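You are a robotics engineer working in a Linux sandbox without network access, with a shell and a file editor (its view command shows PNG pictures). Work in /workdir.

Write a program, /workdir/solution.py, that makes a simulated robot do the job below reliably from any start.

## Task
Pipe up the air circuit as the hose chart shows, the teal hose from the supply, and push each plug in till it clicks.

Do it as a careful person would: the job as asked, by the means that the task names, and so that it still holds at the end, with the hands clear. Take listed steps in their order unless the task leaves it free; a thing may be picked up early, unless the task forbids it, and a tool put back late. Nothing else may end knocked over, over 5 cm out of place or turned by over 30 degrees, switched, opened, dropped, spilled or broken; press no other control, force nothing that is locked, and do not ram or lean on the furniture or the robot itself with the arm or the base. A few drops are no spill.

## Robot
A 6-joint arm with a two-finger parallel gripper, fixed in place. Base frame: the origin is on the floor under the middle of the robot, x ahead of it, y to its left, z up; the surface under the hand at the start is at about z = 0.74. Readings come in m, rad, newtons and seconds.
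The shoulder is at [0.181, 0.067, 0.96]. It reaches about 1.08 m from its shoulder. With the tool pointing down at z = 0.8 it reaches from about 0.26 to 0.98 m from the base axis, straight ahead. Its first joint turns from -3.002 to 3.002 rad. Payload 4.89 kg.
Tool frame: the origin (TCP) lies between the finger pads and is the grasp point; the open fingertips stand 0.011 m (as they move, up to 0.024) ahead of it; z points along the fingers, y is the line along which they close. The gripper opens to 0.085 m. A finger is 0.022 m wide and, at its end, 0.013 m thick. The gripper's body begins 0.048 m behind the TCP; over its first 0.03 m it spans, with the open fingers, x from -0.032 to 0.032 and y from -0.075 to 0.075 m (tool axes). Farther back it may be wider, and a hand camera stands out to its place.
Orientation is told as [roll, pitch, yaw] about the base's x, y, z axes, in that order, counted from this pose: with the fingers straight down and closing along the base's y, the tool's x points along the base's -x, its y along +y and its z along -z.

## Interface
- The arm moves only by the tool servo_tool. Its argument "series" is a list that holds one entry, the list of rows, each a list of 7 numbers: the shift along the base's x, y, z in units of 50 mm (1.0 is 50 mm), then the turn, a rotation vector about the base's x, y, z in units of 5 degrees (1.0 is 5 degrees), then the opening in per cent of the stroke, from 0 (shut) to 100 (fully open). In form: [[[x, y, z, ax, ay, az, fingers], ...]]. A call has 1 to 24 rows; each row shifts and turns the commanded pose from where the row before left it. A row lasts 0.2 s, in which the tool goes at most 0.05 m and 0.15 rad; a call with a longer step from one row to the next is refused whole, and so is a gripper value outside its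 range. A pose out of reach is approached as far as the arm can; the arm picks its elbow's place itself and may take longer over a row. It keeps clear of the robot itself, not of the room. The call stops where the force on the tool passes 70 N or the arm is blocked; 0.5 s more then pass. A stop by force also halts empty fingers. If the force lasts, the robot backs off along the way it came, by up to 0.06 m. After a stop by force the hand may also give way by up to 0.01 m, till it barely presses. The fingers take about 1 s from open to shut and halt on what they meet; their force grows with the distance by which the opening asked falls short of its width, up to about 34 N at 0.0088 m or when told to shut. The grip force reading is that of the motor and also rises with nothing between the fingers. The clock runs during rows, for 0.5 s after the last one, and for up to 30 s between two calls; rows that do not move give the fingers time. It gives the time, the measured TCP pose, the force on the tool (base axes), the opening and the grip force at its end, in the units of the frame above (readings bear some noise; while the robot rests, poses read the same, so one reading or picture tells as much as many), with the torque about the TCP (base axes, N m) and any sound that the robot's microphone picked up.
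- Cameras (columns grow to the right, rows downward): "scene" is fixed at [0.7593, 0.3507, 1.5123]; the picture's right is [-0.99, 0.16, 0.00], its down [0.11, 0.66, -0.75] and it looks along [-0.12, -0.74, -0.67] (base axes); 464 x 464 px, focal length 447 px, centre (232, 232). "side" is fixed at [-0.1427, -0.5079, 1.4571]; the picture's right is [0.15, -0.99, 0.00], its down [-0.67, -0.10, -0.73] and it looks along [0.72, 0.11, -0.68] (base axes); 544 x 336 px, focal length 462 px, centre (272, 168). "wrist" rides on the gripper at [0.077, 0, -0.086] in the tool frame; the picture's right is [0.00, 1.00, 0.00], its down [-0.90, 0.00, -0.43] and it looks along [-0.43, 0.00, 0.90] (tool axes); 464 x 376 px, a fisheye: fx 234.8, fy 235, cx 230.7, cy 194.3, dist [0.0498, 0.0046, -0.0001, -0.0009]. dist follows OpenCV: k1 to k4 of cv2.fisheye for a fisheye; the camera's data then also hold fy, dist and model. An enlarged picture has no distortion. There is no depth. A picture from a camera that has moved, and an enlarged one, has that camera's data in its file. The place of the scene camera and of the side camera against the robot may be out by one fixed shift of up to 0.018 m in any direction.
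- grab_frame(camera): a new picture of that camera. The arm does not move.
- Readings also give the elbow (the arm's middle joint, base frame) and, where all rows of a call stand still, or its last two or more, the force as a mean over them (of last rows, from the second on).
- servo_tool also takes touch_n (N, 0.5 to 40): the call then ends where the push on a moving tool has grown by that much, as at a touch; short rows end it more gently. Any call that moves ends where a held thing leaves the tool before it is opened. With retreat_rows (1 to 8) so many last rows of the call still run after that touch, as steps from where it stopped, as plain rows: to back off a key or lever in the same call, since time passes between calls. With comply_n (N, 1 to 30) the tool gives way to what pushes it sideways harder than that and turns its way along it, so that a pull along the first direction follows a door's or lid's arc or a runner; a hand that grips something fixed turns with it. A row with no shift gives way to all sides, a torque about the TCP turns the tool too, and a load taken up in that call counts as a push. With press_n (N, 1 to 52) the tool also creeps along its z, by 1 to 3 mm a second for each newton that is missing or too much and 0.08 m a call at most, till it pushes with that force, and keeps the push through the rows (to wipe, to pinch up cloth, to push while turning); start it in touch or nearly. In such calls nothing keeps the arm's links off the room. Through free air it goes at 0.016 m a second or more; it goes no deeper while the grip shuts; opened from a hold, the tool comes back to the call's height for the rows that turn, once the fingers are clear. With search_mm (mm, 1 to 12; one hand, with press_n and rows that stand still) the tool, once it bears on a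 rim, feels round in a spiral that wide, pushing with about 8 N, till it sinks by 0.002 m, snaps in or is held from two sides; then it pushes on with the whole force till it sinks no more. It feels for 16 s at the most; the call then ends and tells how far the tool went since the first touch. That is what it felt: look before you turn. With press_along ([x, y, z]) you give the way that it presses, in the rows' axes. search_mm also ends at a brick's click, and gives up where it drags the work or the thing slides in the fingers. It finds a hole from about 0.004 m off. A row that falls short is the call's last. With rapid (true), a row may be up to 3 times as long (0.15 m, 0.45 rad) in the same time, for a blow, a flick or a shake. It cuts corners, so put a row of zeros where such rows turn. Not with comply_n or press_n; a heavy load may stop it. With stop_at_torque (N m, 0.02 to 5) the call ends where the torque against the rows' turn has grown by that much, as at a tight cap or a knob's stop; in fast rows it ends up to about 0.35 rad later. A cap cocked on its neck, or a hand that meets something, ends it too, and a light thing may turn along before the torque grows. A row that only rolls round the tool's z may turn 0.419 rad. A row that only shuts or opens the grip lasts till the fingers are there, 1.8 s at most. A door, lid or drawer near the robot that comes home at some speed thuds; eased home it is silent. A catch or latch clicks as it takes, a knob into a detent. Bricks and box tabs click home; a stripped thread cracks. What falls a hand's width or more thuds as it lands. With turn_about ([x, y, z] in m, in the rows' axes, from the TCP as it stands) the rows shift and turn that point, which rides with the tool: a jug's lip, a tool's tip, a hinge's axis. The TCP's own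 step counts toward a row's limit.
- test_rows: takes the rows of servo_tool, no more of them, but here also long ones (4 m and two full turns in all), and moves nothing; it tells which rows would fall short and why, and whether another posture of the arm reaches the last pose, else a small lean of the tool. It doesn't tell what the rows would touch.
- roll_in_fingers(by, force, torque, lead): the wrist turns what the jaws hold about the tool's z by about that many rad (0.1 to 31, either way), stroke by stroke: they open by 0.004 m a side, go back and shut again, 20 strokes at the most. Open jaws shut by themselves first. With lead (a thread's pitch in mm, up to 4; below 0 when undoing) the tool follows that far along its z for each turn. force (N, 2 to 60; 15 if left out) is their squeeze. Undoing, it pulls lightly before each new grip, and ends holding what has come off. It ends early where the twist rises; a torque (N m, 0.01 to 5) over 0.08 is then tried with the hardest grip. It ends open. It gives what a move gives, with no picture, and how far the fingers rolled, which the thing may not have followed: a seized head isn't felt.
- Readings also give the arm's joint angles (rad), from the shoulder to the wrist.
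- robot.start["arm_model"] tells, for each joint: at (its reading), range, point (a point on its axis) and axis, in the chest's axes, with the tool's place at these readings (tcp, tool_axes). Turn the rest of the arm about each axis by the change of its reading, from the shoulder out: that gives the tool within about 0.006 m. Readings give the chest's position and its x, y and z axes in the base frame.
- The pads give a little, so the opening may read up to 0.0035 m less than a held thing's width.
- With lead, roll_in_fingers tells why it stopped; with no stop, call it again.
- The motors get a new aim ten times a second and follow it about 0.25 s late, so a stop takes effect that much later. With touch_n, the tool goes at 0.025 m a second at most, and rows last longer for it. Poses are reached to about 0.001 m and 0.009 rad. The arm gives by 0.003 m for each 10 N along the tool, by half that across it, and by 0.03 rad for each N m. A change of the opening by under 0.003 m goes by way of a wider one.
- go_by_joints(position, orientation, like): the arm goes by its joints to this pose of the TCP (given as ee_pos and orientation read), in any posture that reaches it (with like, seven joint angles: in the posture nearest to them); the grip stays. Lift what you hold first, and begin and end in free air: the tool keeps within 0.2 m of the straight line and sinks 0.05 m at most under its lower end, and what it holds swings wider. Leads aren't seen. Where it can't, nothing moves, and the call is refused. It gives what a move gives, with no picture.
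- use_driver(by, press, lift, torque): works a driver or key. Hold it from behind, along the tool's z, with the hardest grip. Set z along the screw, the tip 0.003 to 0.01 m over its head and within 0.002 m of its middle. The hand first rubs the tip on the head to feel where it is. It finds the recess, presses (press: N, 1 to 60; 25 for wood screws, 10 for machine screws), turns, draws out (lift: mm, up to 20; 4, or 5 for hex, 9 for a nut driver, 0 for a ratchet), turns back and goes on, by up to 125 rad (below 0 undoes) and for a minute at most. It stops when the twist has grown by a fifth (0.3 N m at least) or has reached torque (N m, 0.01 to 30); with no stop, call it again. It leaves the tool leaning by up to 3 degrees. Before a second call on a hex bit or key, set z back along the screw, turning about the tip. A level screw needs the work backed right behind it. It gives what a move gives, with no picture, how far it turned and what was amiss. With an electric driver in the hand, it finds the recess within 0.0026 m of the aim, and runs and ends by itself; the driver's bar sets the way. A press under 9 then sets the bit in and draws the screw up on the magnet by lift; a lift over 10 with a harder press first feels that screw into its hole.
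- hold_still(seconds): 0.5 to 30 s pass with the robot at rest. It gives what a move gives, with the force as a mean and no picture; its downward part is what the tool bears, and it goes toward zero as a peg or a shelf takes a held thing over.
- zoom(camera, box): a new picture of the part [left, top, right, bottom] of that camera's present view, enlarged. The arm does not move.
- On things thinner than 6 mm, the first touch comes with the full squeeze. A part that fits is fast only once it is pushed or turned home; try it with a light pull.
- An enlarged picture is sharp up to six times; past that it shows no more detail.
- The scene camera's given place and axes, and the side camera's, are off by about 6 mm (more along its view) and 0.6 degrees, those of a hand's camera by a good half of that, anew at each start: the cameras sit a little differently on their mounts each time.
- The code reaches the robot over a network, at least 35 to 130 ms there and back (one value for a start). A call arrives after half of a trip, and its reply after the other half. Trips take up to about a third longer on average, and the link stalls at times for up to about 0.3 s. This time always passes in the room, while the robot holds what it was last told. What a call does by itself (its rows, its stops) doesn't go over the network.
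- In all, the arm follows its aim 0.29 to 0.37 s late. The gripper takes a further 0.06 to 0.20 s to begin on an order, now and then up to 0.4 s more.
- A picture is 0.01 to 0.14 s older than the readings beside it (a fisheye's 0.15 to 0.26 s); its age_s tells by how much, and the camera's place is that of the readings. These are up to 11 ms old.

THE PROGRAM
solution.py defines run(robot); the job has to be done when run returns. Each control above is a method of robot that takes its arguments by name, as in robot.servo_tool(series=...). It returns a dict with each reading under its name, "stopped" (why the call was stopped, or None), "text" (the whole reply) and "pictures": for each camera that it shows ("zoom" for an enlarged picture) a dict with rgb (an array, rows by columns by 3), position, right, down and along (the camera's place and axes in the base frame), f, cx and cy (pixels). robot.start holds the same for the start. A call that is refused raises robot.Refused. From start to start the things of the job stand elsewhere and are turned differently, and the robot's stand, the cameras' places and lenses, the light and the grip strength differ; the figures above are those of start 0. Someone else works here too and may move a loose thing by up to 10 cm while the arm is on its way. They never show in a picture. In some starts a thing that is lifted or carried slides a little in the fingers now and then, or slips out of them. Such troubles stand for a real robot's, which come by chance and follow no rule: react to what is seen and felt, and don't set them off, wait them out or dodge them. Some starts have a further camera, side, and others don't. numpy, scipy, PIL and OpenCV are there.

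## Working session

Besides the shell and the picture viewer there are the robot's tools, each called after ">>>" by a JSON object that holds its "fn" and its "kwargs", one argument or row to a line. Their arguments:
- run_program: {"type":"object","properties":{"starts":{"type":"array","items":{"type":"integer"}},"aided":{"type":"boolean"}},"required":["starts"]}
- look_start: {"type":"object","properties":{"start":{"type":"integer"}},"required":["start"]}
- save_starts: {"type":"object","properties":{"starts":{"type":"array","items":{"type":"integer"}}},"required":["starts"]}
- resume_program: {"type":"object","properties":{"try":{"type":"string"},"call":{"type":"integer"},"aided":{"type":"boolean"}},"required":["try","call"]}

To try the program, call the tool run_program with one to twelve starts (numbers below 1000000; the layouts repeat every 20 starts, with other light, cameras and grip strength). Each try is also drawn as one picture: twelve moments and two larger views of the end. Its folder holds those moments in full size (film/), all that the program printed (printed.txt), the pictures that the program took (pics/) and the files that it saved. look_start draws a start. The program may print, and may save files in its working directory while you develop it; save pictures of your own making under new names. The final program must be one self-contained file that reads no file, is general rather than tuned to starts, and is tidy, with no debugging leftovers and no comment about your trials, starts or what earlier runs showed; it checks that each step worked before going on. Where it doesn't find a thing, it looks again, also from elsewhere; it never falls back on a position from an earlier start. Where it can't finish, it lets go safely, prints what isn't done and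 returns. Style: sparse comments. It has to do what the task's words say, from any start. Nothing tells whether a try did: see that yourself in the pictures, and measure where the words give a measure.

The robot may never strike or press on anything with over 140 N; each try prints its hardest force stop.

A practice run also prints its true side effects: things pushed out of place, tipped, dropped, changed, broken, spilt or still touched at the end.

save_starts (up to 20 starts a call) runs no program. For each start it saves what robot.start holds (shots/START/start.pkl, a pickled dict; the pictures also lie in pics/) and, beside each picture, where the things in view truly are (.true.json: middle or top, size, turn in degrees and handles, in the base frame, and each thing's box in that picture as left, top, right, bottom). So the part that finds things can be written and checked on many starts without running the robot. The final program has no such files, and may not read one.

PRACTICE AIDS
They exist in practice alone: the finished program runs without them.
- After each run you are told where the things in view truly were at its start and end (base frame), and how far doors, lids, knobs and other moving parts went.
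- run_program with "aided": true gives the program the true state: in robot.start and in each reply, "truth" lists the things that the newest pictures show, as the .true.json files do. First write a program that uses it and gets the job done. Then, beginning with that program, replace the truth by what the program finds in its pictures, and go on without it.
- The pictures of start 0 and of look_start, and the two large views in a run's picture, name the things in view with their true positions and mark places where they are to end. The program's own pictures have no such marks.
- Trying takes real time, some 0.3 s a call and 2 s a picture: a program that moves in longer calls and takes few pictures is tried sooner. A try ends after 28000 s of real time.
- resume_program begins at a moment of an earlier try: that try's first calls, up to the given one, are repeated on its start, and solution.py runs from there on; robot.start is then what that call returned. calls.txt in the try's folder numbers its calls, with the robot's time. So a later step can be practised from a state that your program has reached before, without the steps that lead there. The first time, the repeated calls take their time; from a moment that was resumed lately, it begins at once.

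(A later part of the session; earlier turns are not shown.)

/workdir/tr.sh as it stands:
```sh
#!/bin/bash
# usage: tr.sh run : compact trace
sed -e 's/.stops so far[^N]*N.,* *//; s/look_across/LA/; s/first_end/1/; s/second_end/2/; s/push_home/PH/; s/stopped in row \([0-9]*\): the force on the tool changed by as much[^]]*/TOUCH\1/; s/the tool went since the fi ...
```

```bash
cd /workdir && cat dev/p7_job.py; cat dev/dbg.py
```

```text
# ---------------------------------------------------------------- seeing

ZONES = [(0.36, -0.03), (-0.36, -0.03), (0.0, 0.02), (0.58, 0.0), (-0.58, 0.0), (-0.4, -0.3), (0.4, -0.3)]


class Scout:
    """Moves the hand about safely and keeps what its camera has shown of the place."""

    def __init__(self, robot):
        self.arm = Arm(robot)
        self.scene = View(robot.start["pictures"]["scene"])
        self.rng = np.random.default_rng(0)
        self.space = self.plan = self.grey = self.held = None
        self.links, self.loose, self.seated, self.setbacks = [], [], {}, 0

    def whim(self, size, count=None):
        """Noise that grows with each setback, so that a retry does not repeat the same choice."""
        return size * min(self.setbacks, 4) * self.rng.normal(size=count)

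    def travel(self, p, R, load=None, room=0.02, rest=1, touch_n=None, **pace):
        arm = self.arm
        opening = SHUT if self.held else max(arm.opening, arm.width)
        poses, short = self.space.route(arm.aim_p, arm.aim_R, p, R, opening, load, room, **pace)
        say("route", short) if short else None
        if short > 0.012:
            raise NoWay("no free way for the hand")
        touch_n = touch_n or (6 if short > 0.002 else None)
        self.go(poses, rest, **({"touch_n": touch_n} if touch_n else {}))

    def go(self, poses, rest=1, **options):
        if not self.arm.follow(poses, rest, **options):
            raise Trouble("the move was cut short (%s)" % (self.arm.stopped or "out of reach").split(";")[0])

    def picture(self, target, radius):
        view = self.arm.zoom(target, radius)
        if self.grey is not None:
            view.maps = colour_maps(view, self.grey)
        return view

    def look(self, target, radius, distance, aways, costs, side=None):
        """A picture from the cheapest of these directions that the hand can take safely."""
        arm = self.arm
        opening = STROKE if radius > 0.4 * distance else arm.opening
        costs = costs + self.whim(0.2, len(aways))
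        options = [(looking_pose(target, away, distance, heading(a)), cost) for away, cost in zip(aways, costs) for a in AZIMUTHS[::3]]
        p, R = stacked([pose for pose, _ in options])
        q, _, margin = arm.kin.solve(np.vstack([arm.p, p]), np.vstack([[arm.R], R]))
        cost = np.array([c for _, c in options]) + 0.2 * norm(q[1:] - q[0]) + 9 * (margin[1:] < 0.15)
        cost += 0.6 * np.maximum(R[:, 2, 0], 0) if side is None else -0.5 * R[:, :, 0] @ side
        batches = (b[self.space.gaps(p[b], R[b], opening) > 0.025] for b in np.array_split(np.argsort(cost), len(cost) // 40 + 1))
        for k in itertools.islice((fine[0] for fine in batches if len(fine)), 4):
            with contextlib.suppress(NoWay):
                self.travel(p[k], R[k], rest=3 * (opening == arm.opening))
                if opening != arm.opening:
                    arm.set_opening(opening)
                return self.picture(target, radius)
        raise Trouble("no place to look from")

    def look_from(self, target, radius, distance, away, side=None, earlier=()):
        aways = np.array([away] + [a for a in directions(200) if a[2] > 0.4])
        costs = 4 * np.arccos(np.clip(aways @ away, -1, 1))
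        for view in earlier:
            costs += 25 * np.maximum(aways @ unit(view.at - target) - 0.85, 0)
        return self.look(target, radius, distance, aways, costs, side)

    def look_across(self, plug, target, radius, distance, earlier, side=None):
        """A side view of a plug, from well apart from the earlier views."""
        aways = np.array([a for a in directions(400) if a[2] > 0.35])
        costs = 3 * np.maximum(np.abs(aways @ plug.way) - 0.55, 0) - 0.2 * aways @ self.board.front
        for view in earlier:
            costs += 4 * np.maximum(np.abs(aways @ unit(view.at - target)) - 0.65, 0)
        for spot in (plug.centre + 0.008 * plug.way, plug.tail, target):
            costs += 0.7 * ~self.space.sight_is_free(spot, target + distance * aways, ("own hose", "target"))
        return self.look(target, radius, distance, aways, costs, side)

    def find_board(self):
        arm = self.arm
        aim = self.scene.on_level([self.scene.cx, self.scene.cy], 0.74 + SOCKET_HEIGHT)
        arm.move(at_height(arm.p, max(arm.p[2], 1.12)), rest=0)
        for shift in [0 * UP] + [0.22 * heading(a) for a in np.arange(0, 6, 1.05)]:
            p, R = looking_pose(aim + shift, UP, 0.42, -flat(aim + shift))
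            if arm.kin.solve(p[None], R[None])[2][0] > 0.05:
                arm.follow(arm.kin.between(arm.aim_p, arm.aim_R, p, R, True), 2)
                view = self.picture(aim + shift, 0.3)
                board = spot_board(view, aim + shift)
                if board:
                    return board, view
        raise Trouble("the board was not found")

    def settle_on(self, board):
        self.board, self.space = board, Space(self.arm.kin, board)
        self.plan = Planner(self.space)

    def survey(self):
        board, overview = self.find_board()
        self.settle_on(board)
        front = azimuth(board.front)
        views = [overview]
        for target, radius, distance, az, elevation in [((0.06, -0.04, 0), 0.11, 0.22, -0.9, 0.9), ((0.0, 0.0, 0), 0.07, 0.18, 0, 0.55),
                                                        ((-0.03, -0.04, 0), 0.11, 0.22, 0.9, 0.9), ((0, -0.28, 0.03), 0.29, 0.5, 0, 0.8)]:
            views.append(self.look_from(board.place(target), radius, distance, bearing(front + az, elevation)))
        self.arm.mount[6:] = reading_offset(views)
        board, self.arm.mount, _ = calibrate(views, board, self.arm.mount)
        self.settle_on(board)
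        self.grey = table_grey(overview, board)
        for view in views:
            view.maps = colour_maps(view, self.grey)
        links, self.space.things["chart"], chart = self.study_chart(views[-1])
        self.table = Table(board)
        known = [chart, board.place(box_corners([PLATE[0] - 0.02, PLATE[2] - 0.02, -SOCKET_HEIGHT], [PLATE[1] + 0.02, PLATE[3], 0]))]
        self.table.note(overview, known)
        for zone in ZONES[:2]:
            self.table.note(self.scan(board.place([*zone, 0])), known)
        self.space.things["bulky"] = self.table.bulky_things()
        for plug in [p for p in self.loose if not p.mate]:
            self.scan(plug.hose.mean(0))
        # The back row comes first, before other hoses stand in its way, and the air supply last.
        self.links = sorted(links, key=lambda k: ("AIR" in k, SOCKETS[k[0]][1] + SOCKETS[k[1]][1], -SOCKETS[k[0]][0]))

    def study_chart(self, view):
        for u in (-0.15, 0.15, None):
            try:
                return read_chart(view, self.board)
            except Trouble:
                if u is None:
                    raise
            view = self.look_from(self.board.place((u, -0.28, 0.03)), 0.3, 0.5, bearing(azimuth(self.board.front), 0.7))

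    def is_seated(self, plug, views):
        """Whether a plug that was found lines up with a seated one in all these views."""
        return any(all(norm(np.cross(unit(plug.centre - v.at), s.centre - v.at)) < 0.012 for v in views) for s in self.seated.values())

    def scan(self, place):
        """Looks down on a part of the table and renews the list of the hoses lying there."""
        middle = at_height(place, self.board.table + PLUG_RADIUS)
        view = self.look_from(middle, 0.29, 0.48, UP, self.board.front)
        ways = np.array([heading(a) for a in np.arange(0, 2 * np.pi, 0.12)])
        plugs = find_plugs([view], lattice(middle, (0.33, 0.33, 0), 0.002), ways, HOSE_CHANNELS, 10)
        found = with_hoses([view], [p for p in plugs if self.board.off_plate(p.centre) > 0 and not self.is_seated(p, [view])])
        self.renew_loose(found, lambda p: view.inside(view.project(p.hose), 10).all())
        say("scan", *found)
        return view

    def search_round(self, place, radius=0.2):
        """Looks from three sides, which shows hoses that do not lie flat."""
        middle = at_height(place, self.board.table + 0.03)
        open_side = azimuth(place - self.board.middle + 0.25 * self.board.front)
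        views = []
        for az, elevation in ((0, 1.45), (-1.0, 0.85), (1.0, 0.85)):
            views.append(self.look_from(middle, radius, 0.1 + 1.4 * radius, bearing(open_side + az, elevation), earlier=views))
        found = with_hoses(views, [self.resting(p) for p in self.plugs_near(views, middle, (radius, radius, 0.06), HOSE_CHANNELS, 8)])
        self.renew_loose(found, lambda p: False)
        say("search", *found)

    def plugs_near(self, views, centre, half, colours, most):
        places = lattice(centre, half, max(0.002, (np.prod(half) / 1.2e5) ** (1 / 3)))
        places = places[places[:, 2] > self.board.table + 0.003]
        for seat in self.seated.values():
            places = places[norm(places - seat.tail) > 0.011]
        return [p for p in find_plugs(views, places, directions(300), colours, most) if not self.is_seated(p, views)]

    def renew_loose(self, found, was_in_view):
        def is_found(plug):
            return any(p.colour == plug.colour and norm(flat(plug.centre - p.centre)) < 0.03 and p.way @ plug.way > 0.5 for p in found)
        self.loose = found + [p for p in self.loose if not was_in_view(p) and not is_found(p)]
        self.note_loose()

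    def note_loose(self, target=None, give=0.0):
        """Puts the loose hoses among the obstacles; a plug that is to be taken is listed apart."""
        cloud = np.vstack([balls([], 0)] + [hose_balls(p, give, STRAND_GIVE * (target in (p, p.mate or p))) for p in self.loose])
        own = np.zeros(len(cloud), bool)
        if target:
            own = norm(cloud[:, None, :3] - np.vstack([plug_balls(target)[:, :3], target.hose[:5]])).min(1) < 0.004
        self.space.things.update(loose=cloud[~own], target=cloud[own])

    def forget(self, plug):
        self.loose = [p for p in self.loose if p is not plug and p is not plug.mate]
        self.note_loose()

    def resting(self, plug):
        """A plug that lies on the table gets its exact height."""
        low = self.board.table + PLUG_RADIUS
        if plug.centre[2] < low + 0.0015 and abs(plug.way[2]) < 0.12:
            return Plug(at_height(plug.centre, low), unit(flat(plug.way)), plug.colour, plug.score)
        return plug

    def locate(self, plug):
        """Measures a loose plug in space with one more picture. Gives the plug and that picture."""
        self.note_loose(plug)
        view = self.look_across(plug, plug.centre, 0.06, 0.2, plug.views[:1], flat(plug.way))
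        views = [*plug.views, view]
        for found in (lambda: [refine_plug(views, plug)], lambda: self.plugs_near(views, plug.centre + 0.02 * UP, (0.03,) * 3, [plug.colour], 2)):
            for better in map(self.resting, found()):
                fits = match_plug(views, better.centre[None], better.way[None], plug.colour, 1.5)[:, 0]
                say("locate", plug, better, fits)
                if fits[-1] > 0.8 and np.sort(fits)[-2] > 0.8 and fits.mean() > 0.85:
                    better.hose, better.mate, better.views = plug.hose - plug.tail + better.tail, plug.mate, [view]
                    self.loose[self.loose.index(plug)] = better
                    if plug.mate:
                        plug.mate.mate = better
                    return better
        raise Trouble("the plug is not where it was seen")

    def free_end(self, anchor, guess):
        """The other plug of a hose that has one end in a socket, if it shows; the hose as seen from the socket; the views."""
        near, views = guess is not None, []
        for count in range(3, 7):
            extent = np.vstack([guess.hose, guess.tip, anchor.tail]) if near else anchor.tail + 0.16 * directions(20)
            middle = (extent.min(0) + extent.max(0)) / 2
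            radius = max(norm(extent - middle).max() + 0.025, 0.12)
            while len(views) < count:
                views.append(self.look_across(guess or anchor, middle, radius, 0.16 + radius, views))
            line = trace_hose(views, anchor, [])[0]
            traced = len(line) * HOSE_STEP > HOSE_LENGTH
            regions = [(guess.tail, (0.05, 0.05, 0.04))] if near else [(anchor.centre, (0.19, 0.19, 0.08))]
            if traced and not (near and norm(line[-1] - guess.tail) < 0.025):
                regions.append((line[-1], (0.025,) * 3))
            rated = []
            for plug in [p for region in regions for p in self.plugs_near(views, *region, [anchor.colour], 3)]:
                own, reached = trace_hose(views, plug, [anchor])
                cost, plug.hose = reached.get(anchor, (30, np.vstack([own[:30], line[30::-1]])))
                fits = match_plug(views, plug.centre[None], plug.way[None], plug.colour, 1.5)[:, 0]
                plug.views = [v for v, fit in zip(views, fits) if fit > 0.85][-3:]
                say("free end", guess, plug, cost, fits, traced)
                if reached or count > 3 and plug.score > 1.1 and all(norm(plug.centre - p.centre) > 0.02 for p in self.loose):
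                    rated.append((plug.score - 0.02 * cost, plug))
            best = max(rated, key=lambda r: r[0], default=(0, None))[1]
            if best and len(best.views) > 1 and best.score > 0.9:
                return best, best.hose[::-1], views
            near = bool(best) or traced
            if near:
                way = unit(line[-1] - line[-4])
                guess = best or Plug(line[-1] + TAIL * way, way, hose=line[::-1])
        return None, line, views

    def hanging_mate(self, bend, hang):
        """Checks the mate that hangs from the upright plug in the hand: its angle from the wrist, and its pose turned back by that."""
        plug, wrist = self.held_plug(), azimuth(-self.arm.R[:, 2])
        expected = hang.turned(wrist + bend, plug.centre)
        view = self.picture(plug.tip - 0.01 * UP, 0.11)
        places = lattice((plug.centre + expected.tail) / 2 - 0.015 * UP, (0.075, 0.075, 0.054), 0.003)
        places = places[norm(np.cross(unit(places - view.at), plug.tail - view.at)) > 0.016]
        mates = [p for p in find_plugs([view], places, directions(300)[180:], [plug.colour], 4, 1.15) if not self.is_seated(p, [view])]
        # A single picture puts a plug a little too far off.
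        mates = [Plug(view.at + 0.965 * (p.centre - view.at), p.way, p.colour, p.score) for p in mates]
        mate = max(mates, key=lambda p: p.score - 5 * norm(p.centre - expected.centre), default=expected)
        say("hangs", *[1000 * (p.centre - plug.centre) @ frame(UP, heading(wrist)) for p in (expected, mate)], mate.way, mate.score)
        az = azimuth((mate.centre - plug.centre) * hang.centre[0] / 0.05 + 0.02 * heading(wrist + bend))
        back = turn(-UP * az)
        return wrapped(az - wrist), hang.drawn_to(back @ (mate.centre - plug.centre), back @ mate.way)

    def held_plug(self):
        arm = self.arm
        return Plug(arm.p + arm.R @ self.held.centre, arm.R @ self.held.way, self.held.colour)

    def inspect(self):
        """Looks at every plug that has clicked and strikes off those that are not fully home."""
        middle, front = self.board.middle + 0.02 * UP, azimuth(self.board.front)
        views = [self.look_from(middle, 0.16, 0.34, bearing(front + az, 0.65)) for az in (0.55, -0.55)]
        for name, seat in list(self.seated.items()):
            home, closer = self.shows_home(views, seat), []
            while not home and len(closer) < 3:
                closer.append(self.look_across(seat, seat.centre, 0.05, 0.22, closer))
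                home = self.shows_home(closer, seat)
            if not home:
                print("The plug at %s is not home." % name)
                del self.seated[name]
        for link in self.links:
            self.note_link(link)

    def shows_home(self, views, seat):
        heights = np.arange(-0.004, 0.012, 0.0005)
        fits = match_plug(views, seat.centre + np.outer(heights, UP), np.tile(-UP, (len(heights), 1)), seat.colour, 1.5)
        say("home", seat, fits.max(1), 1000 * heights[fits.argmax(1)])
        return fits.max() > 0.9 and heights[fits.max(0).argmax()] < 0.0022

    def note_link(self, link):
        ends = [self.seated[name] for name in link[:2] if name in self.seated]
        cloud = [balls([], 0)] + [plug_balls(end) for end in ends]
        if len(ends) == 2:
            cloud.append(balls(arch(*ends), HOSE_RADIUS))
        self.space.things["link " + link[0]] = np.vstack(cloud)

# ---------------------------------------------------------------- DEBUG
import pickle as _pk, time as _tm, sys as _sys, io as _io, zlib as _zl, base64 as _b64, re as _re, traceback as _tb
_LOG, _TRACE, _EXTRA, _SNAPS = [], [], {}, {}
_RESUME = None
def _where():
    f = _sys._getframe(); names = []
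    while f:
        if isinstance(f.f_locals.get('self'), Scout): names.append(f.f_code.co_name)
        f = f.f_back
    return '/'.join(n for n in names[::-1] if n not in ('pipe_up', 'picture', 'step', '_s', 'go', 'look', 'look_from'))
def _fmt(a):
    if isinstance(a, Plug):
        job = _EXTRA.get('job')
        if a.centre[2] > 0.5 and job is not None:
            return '<%s %s %s s%.2f%s>' % ((a.colour or '-')[0], np.round(job.board.local(a.centre) * 1000, 1), np.round(a.way @ job.board.axes, 2), a.score, ' m' if a.mate else '')
        return '<held %s t%.1f s%.2f>' % (np.round(a.centre[::2] * 1000, 1), np.degrees(np.arctan2(a.way[0], a.way[2])), a.score)
    if isinstance(a, (np.ndarray, float, np.floating)): return str(np.round(a, 4 if np.abs(a).max() < 0.1 else 2))
    return str(a)[:200]
def say(*a):
    _TRACE.append('   ## ' + _re.sub(' +', ' ', ' '.join(_fmt(x) for x in a)))
_print = print
def print(*a):
    say('PRINT', *a); _print(*a)
class _Spy:
    def __init__(s, robot):
        s._r = robot; s.start = robot.start; s.Refused = robot.Refused; s.truth = robot.start.get('truth'); s.n = 0; s.clock = 0
    def __getattr__(s, name):
        fn = getattr(s._r, name)
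        def call(**kw):
            r = fn(**kw); s.n += 1
            if r.get('truth'): s.truth = r['truth']
            if 'clock' in r:
                s.clock = r['clock']
                extra = [l[:130] for l in r['text'].split('\n') if not l.startswith(('clock','ee_pos','orientation','force:','moment','gripper_width','finger_force','joint','elbow','chest','mean force'))]
                _TRACE.append('%d t%.1f %s p%s o%s F%s w%.4f %s %s' % (s.n, r['clock'], _where(), r['ee_pos'], r['orientation'], r.get('mean force', r['force']), r['gripper_width'], [k[0] + str(v) for k, v in kw.items() if k not in ('series', 'press_along')] or '', extra or ''))
            return r
        return call
class _P(_pk.Pickler):
    def persistent_id(s, o):
        if isinstance(o, type) and globals().get(o.__name__) is o and o.__module__ == Plug.__module__: return o.__name__
        if isinstance(o, _Spy): return 'robot'
        if isinstance(o, np.ndarray) and o.ndim == 3 and o.shape[2] == 6 and o.shape[0] > 100: return 'maps'
        if isinstance(o, np.ndarray) and o.ndim == 3 and o.dtype == np.uint8: return ('img', cv2.imencode('.jpg', o, [1, 97])[1].tobytes())
def _dump(job):
    b = _io.BytesIO(); _P(b, 4).dump(job); return _zl.compress(b.getvalue())
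def _load(blob, robot):
    class U(_pk.Unpickler):
        def persistent_load(s, k):
            return robot if k == 'robot' else None if k == 'maps' else cv2.imdecode(np.frombuffer(k[1], np.uint8), 1) if isinstance(k, tuple) else globals()[k]
    job = U(_io.BytesIO(_zl.decompress(blob))).load()
    for p in job.loose + [q.mate for q in job.loose if q.mate] + [x for x in [job.landed] if x]:
        for v in p.views: v.maps = colour_maps(v, job.grey)
    return job
_zoom = Arm.zoom
def _z(self, target, radius):
    v = _zoom(self, target, radius)
    job = _EXTRA.get('job')
    d = dict(v.__dict__); d.update(tag=_where(), truth=self.robot.truth, target=target, mount=self.mount.copy(), call=self.robot.n,
        held=None if not job.held else (job.held.centre, job.held.way, job.held.colour), seated=list(job.seated))
    d['rgb'] = cv2.imencode('.png', v.rgb)[1]
    _TRACE.append('%d   picture %d %s' % (self.robot.n, len(_LOG), d['tag']))
    _LOG.append(d)
    return v
Arm.zoom = _z
_init = Fitter.__init__
def _i(self, robot):
    _EXTRA['job'] = self
    if _RESUME:
        old = _load(_b64.b64decode(_RESUME[1]), robot); robot.n = _RESUME[0]
        self.__dict__.update(old.__dict__)
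    else: _init(self, robot)
Fitter.__init__ = _i
_step = Fitter.step
def _s(self):
    if not self.links: self.survey()
    if self.links:
        _SNAPS[self.arm.robot.n] = _dump(self); say('STEP at call', self.arm.robot.n, list(self.seated))
    try:
        return _step(self)
    except Trouble:
        if self.links: _SNAPS[-self.arm.robot.n] = _dump(self)
        raise
Fitter.step = _s
_run = run
def run(robot):
    np.set_printoptions(suppress=True, linewidth=200)
    spy = _Spy(robot); t0 = _tm.time()
    try:
        _run(spy)
    finally:
        job = _EXTRA.pop('job')
        if hasattr(job, 'board'): _EXTRA.update(origin=job.board.origin, yaw=job.board.yaw, mount=job.arm.mount, grey=job.grey, things=job.space.things)
        _pk.dump(dict(views=_LOG, extra=_EXTRA, snaps=_SNAPS), open('log.pkl', 'wb'))
        open('trace.txt', 'w').write('\n'.join(_TRACE) + '\n')
        _print('real %.0f s, cpu %.0f s, pics %d, seated %d' % (_tm.time() - t0, _tm.process_time(), len(_LOG), len(job.seated)))
```

```bash
cd /workdir && cat dev/p1_core.py
```

```text
"""Pipes up the pneumatic trainer: four hoses, eight push-in plugs."""
import collections
import contextlib
import functools
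import itertools

import cv2
import numpy as np
from scipy import ndimage
from scipy.optimize import least_squares
from scipy.spatial import cKDTree
from scipy.spatial.transform import Rotation

UP = np.array([0.0, 0.0, 1.0])
TOOL_DOWN = np.diag([-1.0, 1.0, -1.0])
CAMERA_AT = np.array([0.077, 0.0, -0.086])
CAMERA_AXES = np.array([[0.0, -0.9028, -0.43], [1.0, 0.0, 0.0], [0.0, -0.43, 0.9028]])
STROKE = 0.085
ARM_GIVE = 0.0006
FIRST_JOINT_FREE = 1.86


class Trouble(Exception):
    """A step did not work out; the caller may look again and retry."""


class NoWay(Trouble):
    """No safe way leads to a pose, and the arm has not moved."""


# ---------------------------------------------------------------- geometry

def unit(v):
    v = np.asarray(v, float)
    return v / (np.linalg.norm(v, axis=-1, keepdims=True) + 1e-12)


def norm(v):
    return np.linalg.norm(v, axis=-1)


def heading(angle):
    return np.array([np.cos(angle), np.sin(angle), 0.0])


def azimuth(v):
    return np.arctan2(v[1], v[0])


def angle_between(a, b):
    return np.arccos(np.clip(unit(a) @ unit(b), -1, 1))


def turn(rotvec):
    return Rotation.from_rotvec(rotvec).as_matrix()


def turn_between(a, b):
    return turn(unit(np.cross(a, b)) * angle_between(a, b))


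def rotvec_to(R_from, R_to):
    return Rotation.from_matrix(R_to @ R_from.T).as_rotvec()


def frame(z, x):
    z = unit(z)
    x = unit(x - z * (z @ x))
    return np.column_stack([x, np.cross(z, x), z])


def flat(v):
    return v * np.array([1.0, 1.0, 0.0])


def at_height(p, z):
    return np.array([p[0], p[1], z])


def wrapped(angle):
    return (angle + np.pi) % (2 * np.pi) - np.pi


def stacked(poses):
    return tuple(np.array(a) for a in zip(*poses))


def lattice(centre, half, pitch):
    return centre + np.stack(np.meshgrid(*[np.arange(-h, h + 1e-9, pitch) for h in half]), -1).reshape(-1, 3)


def box_gap(P, low, high):
    d = np.maximum(low - P, P - high)
    return norm(np.maximum(d, 0)) + np.minimum(d.max(-1), 0)


def box_corners(low, high):
    return np.array(list(itertools.product(*zip(low, high))))


def eased(count):
    speed = np.minimum(np.minimum(np.arange(1, count + 1), np.arange(count, 0, -1)), 3.0)
    return np.cumsum(speed) / speed.sum()


# ---------------------------------------------------------------- arm

class Kinematics:
    """Closed-form kinematics of the arm in its elbow-up posture."""

    def __init__(self, start):
        model = start["arm_model"]
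        used = [i for i, a in enumerate(model["axis"]) if np.any(a)]
        pts, axes = np.array(model["point"])[used], np.array(model["axis"])[used]
        self.range = np.array(model["range"])[used]
        self.origin = np.array(start["chest position"]) + pts[0]
        offs = (pts - pts[0]) @ axes[1]
        planar = pts - pts[0] - np.outer(offs, axes[1])
        self.upper_side, self.fore_side, self.wrist_side = offs[1], offs[2], offs[4]
        self.upper, self.fore = norm(np.diff(planar[1:4], axis=0))
        self.link = abs((pts[5] - pts[4]) @ axes[4])
        self.hand = abs((model["tcp"] - pts[4]) @ axes[5])

    def solve(self, p, R):
        """Joint angles, joint centres and the margin to the limits for N poses."""
        z = R[:, :, 2]
        wrist = p - self.hand * z
        w = wrist - self.origin
        rho = np.maximum(norm(w[:, :2]), self.wrist_side + 1e-6)
        q1 = np.arctan2(w[:, 1], w[:, 0]) - np.arcsin(self.wrist_side / rho)
        er = np.column_stack([np.cos(q1), np.sin(q1), 0 * q1])
        et = np.cross(UP, er)
        q5 = np.arccos(np.clip(np.sum(z * et, 1), -1, 1))
        link = unit(np.cross(z, et))
        pitch = np.arctan2(-link[:, 2], np.sum(link * er, 1))
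        w1 = w - self.link * link
        r, h = np.sum(w1 * er, 1), w1[:, 2]
        span = np.hypot(r, h)
        q3 = np.arccos(np.clip((span ** 2 - self.upper ** 2 - self.fore ** 2) / (2 * self.upper * self.fore), -1, 1))
        q2 = np.arctan2(r, h) - np.arctan2(self.fore * np.sin(q3), self.upper + self.fore * np.cos(q3))
        q4 = q2 + q3 - pitch
        x = R[:, :, 0]
        q6 = np.arctan2(np.sum(np.cross(-link, x) * z, 1), np.sum(-link * x, 1))
        q = np.column_stack([q1, q2, q3, q4, q5, q6])
        margin = np.minimum(q - self.range[:, 0], self.range[:, 1] - q).min(1)
        off_body = np.minimum.reduce([FIRST_JOINT_FREE - np.abs(q1), 2.73 - q3, 5 * np.maximum(r - 0.29, h + 0.075)])
        margin = np.minimum.reduce([margin, off_body, q3 - 0.22, q5 - 0.3, np.pi - 0.3 - q5, (rho - self.wrist_side - 0.08) * 5])
        elbow = self.origin + self.upper * (np.sin(q2)[:, None] * er + np.cos(q2)[:, None] * UP)
        fore_end = self.origin + r[:, None] * er + h[:, None] * UP
        joints = dict(elbow=elbow + self.fore_side * et, fore_end=fore_end + self.fore_side * et,
                      wrist1=fore_end + self.wrist_side * et, wrist2=wrist, side=et, link=link)
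        return q, joints, margin

    def orientation(self, q):
        er = heading(q[0])
        et = np.cross(UP, er)
        pitch = q[1] + q[2] - q[3]
        link = np.cos(pitch) * er - np.sin(pitch) * UP
        z = np.cos(q[4]) * et + np.sin(q[4]) * np.cross(et, link)
        return frame(z, turn(z * q[5]) @ -link)

    def between(self, p0, R0, p1, R1, by_joints=False, step=0.035, swing=0.12):
        """Eased poses on a straight line, turning the short way or as the wrist's joints would."""
        w = rotvec_to(R0, R1)
        q = self.solve(np.array([p0, p1]), np.array([R0, R1]))[0]
        amount = max(norm(w), np.abs(q[1] - q[0]).max() * by_joints)
        n = int(np.ceil(max(norm(p1 - p0) / step, amount / swing, 0.5) * 1.25))
        return [(p0 + (p1 - p0) * s, self.orientation(q[0] + (q[1] - q[0]) * s) if by_joints and s < 0.9999 else turn(w * s) @ R0)
                for s in eased(n)]


class View:
    """A picture with its camera. Hand-camera views follow the current mount calibration."""

    def __init__(self, pic, mount=None):
        self.rgb = pic["rgb"]
        self.f, self.cx, self.cy = pic["f"], pic["cx"] - 0.5, pic["cy"] - 0.5
        self.dist = pic.get("dist")
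        self.given_at = np.array(pic["position"], float)
        self.given_axes = Rotation.from_matrix(np.column_stack([pic["right"], pic["down"], pic["along"]])).as_matrix()
        self.set_mount(mount)

    def set_mount(self, mount):
        self.at, self.axes = self.given_at, self.given_axes
        if mount is not None:
            self.at = self.given_at + self.given_axes @ mount[:3] + mount[6:9]
            self.axes = self.given_axes @ turn(mount[3:6])

    def depth(self, P):
        return (P - self.at) @ self.axes[:, 2]

    def project(self, P):
        q = (P - self.at) @ self.axes
        if self.dist is None:
            xy = q[..., :2] / np.maximum(q[..., 2:], 1e-3)
        else:
            th = np.arctan2(norm(q[..., :2]), q[..., 2])
            bent = th * (1 + sum(k * th ** (2 * i + 2) for i, k in enumerate(self.dist)))
            xy = unit(q[..., :2]) * bent[..., None]
        return xy * self.f + [self.cx, self.cy]

    def ray(self, uv):
        xy = (np.asarray(uv, float) - [self.cx, self.cy]) / self.f
        return unit(np.concatenate([xy, np.ones_like(xy[..., :1])], -1) @ self.axes.T)

    def on_level(self, uv, z):
        d = self.ray(uv)
        return self.at + d * (z - self.at[2]) / np.minimum(d[..., 2:], -1e-3)

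    def inside(self, uv, border=0):
        h, w = self.rgb.shape[:2]
        return (uv[..., 0] >= border) & (uv[..., 0] <= w - 1 - border) & (uv[..., 1] >= border) & (uv[..., 1] <= h - 1 - border)


def sample(image, uv, channel=None):
    h, w = image.shape[:2]
    x, y = np.clip(uv[..., 0], 0, w - 1.001), np.clip(uv[..., 1], 0, h - 1.001)
    i, j = y.astype(int), x.astype(int)
    a, b = y - i, x - j
    depth = image.size // (h * w)
    at, values = (i * w + j) * depth + (0 if channel is None else channel), image.reshape(-1)
    upper = values[at] * (1 - b) + values[at + depth] * b
    lower = values[at + w * depth] * (1 - b) + values[at + (w + 1) * depth] * b
    return upper * (1 - a) + lower * a


class Arm:
    """Moves the tool, keeps the latest readings and takes pictures."""

    def __init__(self, robot):
        self.robot = robot
        self.kin = Kinematics(robot.start)
        self.sounds = []
        self.read(robot.start)
        self.aim_p, self.aim_R = self.p, self.R
        self.opening = self.width
        self.lens = robot.start["pictures"]["wrist"]
        self.mount = np.zeros(9)
        self.mount[6:9] = self.p + self.R @ CAMERA_AT - self.lens["position"]

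    def read(self, reply):
        self.p = np.array(reply["ee_pos"], float)
        self.R = Rotation.from_euler("xyz", reply["orientation"]).as_matrix() @ TOOL_DOWN
        self.force = np.array(reply.get("mean force", reply["force"]), float)
        self.width = reply["gripper_width"]
        self.stopped = reply.get("stopped")
        self.text = reply.get("text", "")
        self.sounds += [line for line in self.text.splitlines() if line.startswith("heard")]

    def heard(self, *words):
        """Whether one of these sounds has come since it was last asked for."""
        before = len(self.sounds)
        self.sounds = [line for line in self.sounds if not any(word in line for word in words)]
        return len(self.sounds) < before

    def send(self, rows, **options):
        grip = float(np.clip(100 * self.opening / STROKE, 0, 100))
        series = [[float(a) for a in (*(d / 0.05), *(np.degrees(w) / 5), grip)] for d, w in rows]
        self.read(self.robot.servo_tool(series=[series], **options))
        for d, w in rows:
            self.aim_p, self.aim_R = self.aim_p + d, turn(w) @ self.aim_R
        cut = bool(self.stopped) or "out of reach" in self.text
        say("off aim", self.p - self.aim_p, rotvec_to(self.R, self.aim_R)) if not cut and "press_n" not in options and (norm(self.p - self.aim_p) > 0.004 or norm(rotvec_to(self.R, self.aim_R)) > 0.04) else None
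        if cut or "press_n" in options or norm(self.p - self.aim_p) > 0.004 + ARM_GIVE * norm(self.force):
            self.aim_p, self.aim_R = self.p - ARM_GIVE * self.force * (not cut), self.R
        return not cut

    def rows_through(self, poses):
        rows, p, R = [], self.aim_p, self.aim_R
        for p1, R1 in poses:
            d, w = p1 - p, rotvec_to(R, R1)
            n = int(max(1, np.ceil(norm(d) / 0.048), np.ceil(norm(w) / 0.14)))
            rows += [(d / n, w / n)] * n
            p, R = p1, R1
        return rows

    def follow(self, poses, rest=1, **options):
        """Runs through the poses, one row each. False if the arm was stopped on the way."""
        rows = self.rows_through(poses) + [(np.zeros(3), np.zeros(3))] * rest
        return all(self.send(rows[i:i + 24], **options) for i in range(0, len(rows), 24))

    def move(self, p, R=None, step=0.035, rest=1, **options):
        R = self.aim_R if R is None else R
        return self.follow(self.kin.between(self.aim_p, self.aim_R, np.asarray(p, float), R, step=step), rest, **options)

    def wait(self, rows=2):
        self.follow([], rows)

    def set_opening(self, opening):
        self.opening = opening
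        self.wait(3)

    def trim(self, p, R, within=0.0008, tries=3):
        """Removes what the servo left of the way to a pose."""
        for _ in range(tries):
            d, w = p - self.p, rotvec_to(self.R, R)
            if norm(d) < within and norm(w) < 0.015:
                break
            self.follow([(self.aim_p + 0.8 * d, turn(w * (norm(w) > 0.012)) @ self.aim_R)], 2)
        self.aim_p, self.aim_R = self.p, self.R

    def zoom(self, target, radius):
        """An enlarged hand-camera picture of a ball round the target."""
        axes = self.R @ CAMERA_AXES
        lens = View({**self.lens, "position": self.p + self.R @ CAMERA_AT,
                     "right": axes[:, 0], "down": axes[:, 1], "along": axes[:, 2]})
        u, v = lens.project(target)
        h, w = lens.rgb.shape[:2]
        half = np.clip(lens.f * np.arctan(radius / norm(target - lens.at)), 36, h / 2 - 8)
        u, v = np.clip(u, half, w - half), np.clip(v, half, h - half)
        reply = self.robot.zoom(camera="wrist", box=[int(round(a)) for a in (u - half, v - half, u + half, v + half)])
        view = View(reply["pictures"]["zoom"], self.mount)
        view.tool_p, view.tool_R, view.opening = self.p, self.R, self.width
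        return view


def looking_pose(target, away, distance, side):
    """Tool pose with the camera at that distance and bearing, the target clear above the fingers."""
    sight = unit([-0.19, 0.0, 0.98])
    R = frame(-away, side) @ frame(sight, np.array([1.0, 0.0, 0.0])).T
    return target + distance * unit(away) - R @ CAMERA_AT, R


def bearing(az, elevation):
    return np.cos(elevation) * heading(az) + np.sin(elevation) * UP
```

```bash
cd /workdir && for r in 024_start26 025_start41 025_start40; do echo == $r; ./tr.sh $r | grep -B3 -A2 -i "out of reach" | cut -c1-330; done
```

```text
== 024_start26
157 t413.7 1/move_hose/take/reach_in p[0.8806,-0.1972,0.7748] o[0.0,0.381,-1.256] F[0.1,0.27,-0.22] w0.0246  []
158 t415.2 1/move_hose/take/reach_in p[0.8841,-0.2041,0.7673] o[-0.003,0.389,-1.25] F[-0.4,-0.3,-0.1] w0.0246 ['t5'] []
159 t417.0 1/move_hose/take/close_on p[0.8841,-0.2041,0.7672] o[-0.003,0.389,-1.25] F[-0.12,0.1,0.13] w0.0152  []
160 t423.1 1/move_hose p[0.8829,-0.2039,0.8981] o[-0.002,0.389,-1.25] F[0.2,-0.8,-1.5] w0.0148 ['t8'] ['out of reach,approached as far as the arm can: row 14 (row 14: joint 3 at its end (1 is at the shoulder); short by 0.008 m and 0.',]
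   ## PRINT Setback: the move was cut short (out of reach)
161 t425.1 let_go/put_back/lay_down/travel p[0.886,-0.2041,0.8152] o[-0.002,0.389,-1.25] F[0.9,-0.4,-0.3] w0.0148  []
162 t427.9 let_go/put_back/lay_down p[0.8845,-0.2025,0.7754] o[-0.003,0.389,-1.25] F[-0.8,-0.7,0.0] w0.0148 ['t3'] []
== 025_start41
243 t716.1 1/move_hose/search_round/travel p[0.3076,-0.2147,0.9269] o[0.686,-0.021,-1.063] F[-0.22,-0.18,0.19] w0.0854  
244   picture 57 1/move_hose/search_round
   ## search <y [-90.4 85.8 -65. ] [-0.42 -0.91 0. ] s1.30 m> <y [-21.3 60.3 -35.2] [-0.29 -0.94 0.19] s1.32 m> <t [149.3 141.1 -65. ] [0.21 0.98 0. ] s1.36>
   ## PRINT Setback: the hose is out of reach
   ## STEP at call 244 ['OUT','PUSH','A','IN']
245 t734.7 1/loose_plugs/scan/travel p[0.4632,-0.1658,1.1254] o[-0.003,0.198,-0.522] F[0.04,0.29,0.32] w0.0854  
== 025_start40
162 t487.4 1/move_hose/take/reach_in p[0.37,-0.7426,0.7743] o[0.005,0.382,-0.889] F[-0.01,-0.22,0.11] w0.0238  
163 t488.9 1/move_hose/take/reach_in p[0.3746,-0.749,0.7662] o[-0.002,0.387,-0.892] F[-0.2,-0.1,0.5] w0.0238 ['t5'] 
164 t490.7 1/move_hose/take/close_on p[0.3748,-0.749,0.7665] o[0.0,0.387,-0.892] F[0.12,0.42,1.87] w0.0149  
165 t496.6 1/move_hose p[0.3754,-0.7478,0.8858] o[-0.002,0.386,-0.892] F[-0.3,-0.3,0.5] w0.0149 ['t8'] ['out of reach,approached as far as the arm can: row 13 (row 13: joint 3 at its end (1 is at the shoulder); short by 0.011 m and 0.']
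   ## PRINT Setback: the move was cut short (out of reach)
166 t498.5 let_go/put_back/lay_down/travel p[0.3726,-0.7484,0.8136] o[0.0,0.389,-0.892] F[1.1,-0.1,-0.5] w0.0149  
167 t501.5 let_go/put_back/lay_down p[0.3734,-0.7485,0.7749] o[-0.002,0.388,-0.892] F[-0.5,0.4,-0.3] w0.0149 ['t3'] 
```

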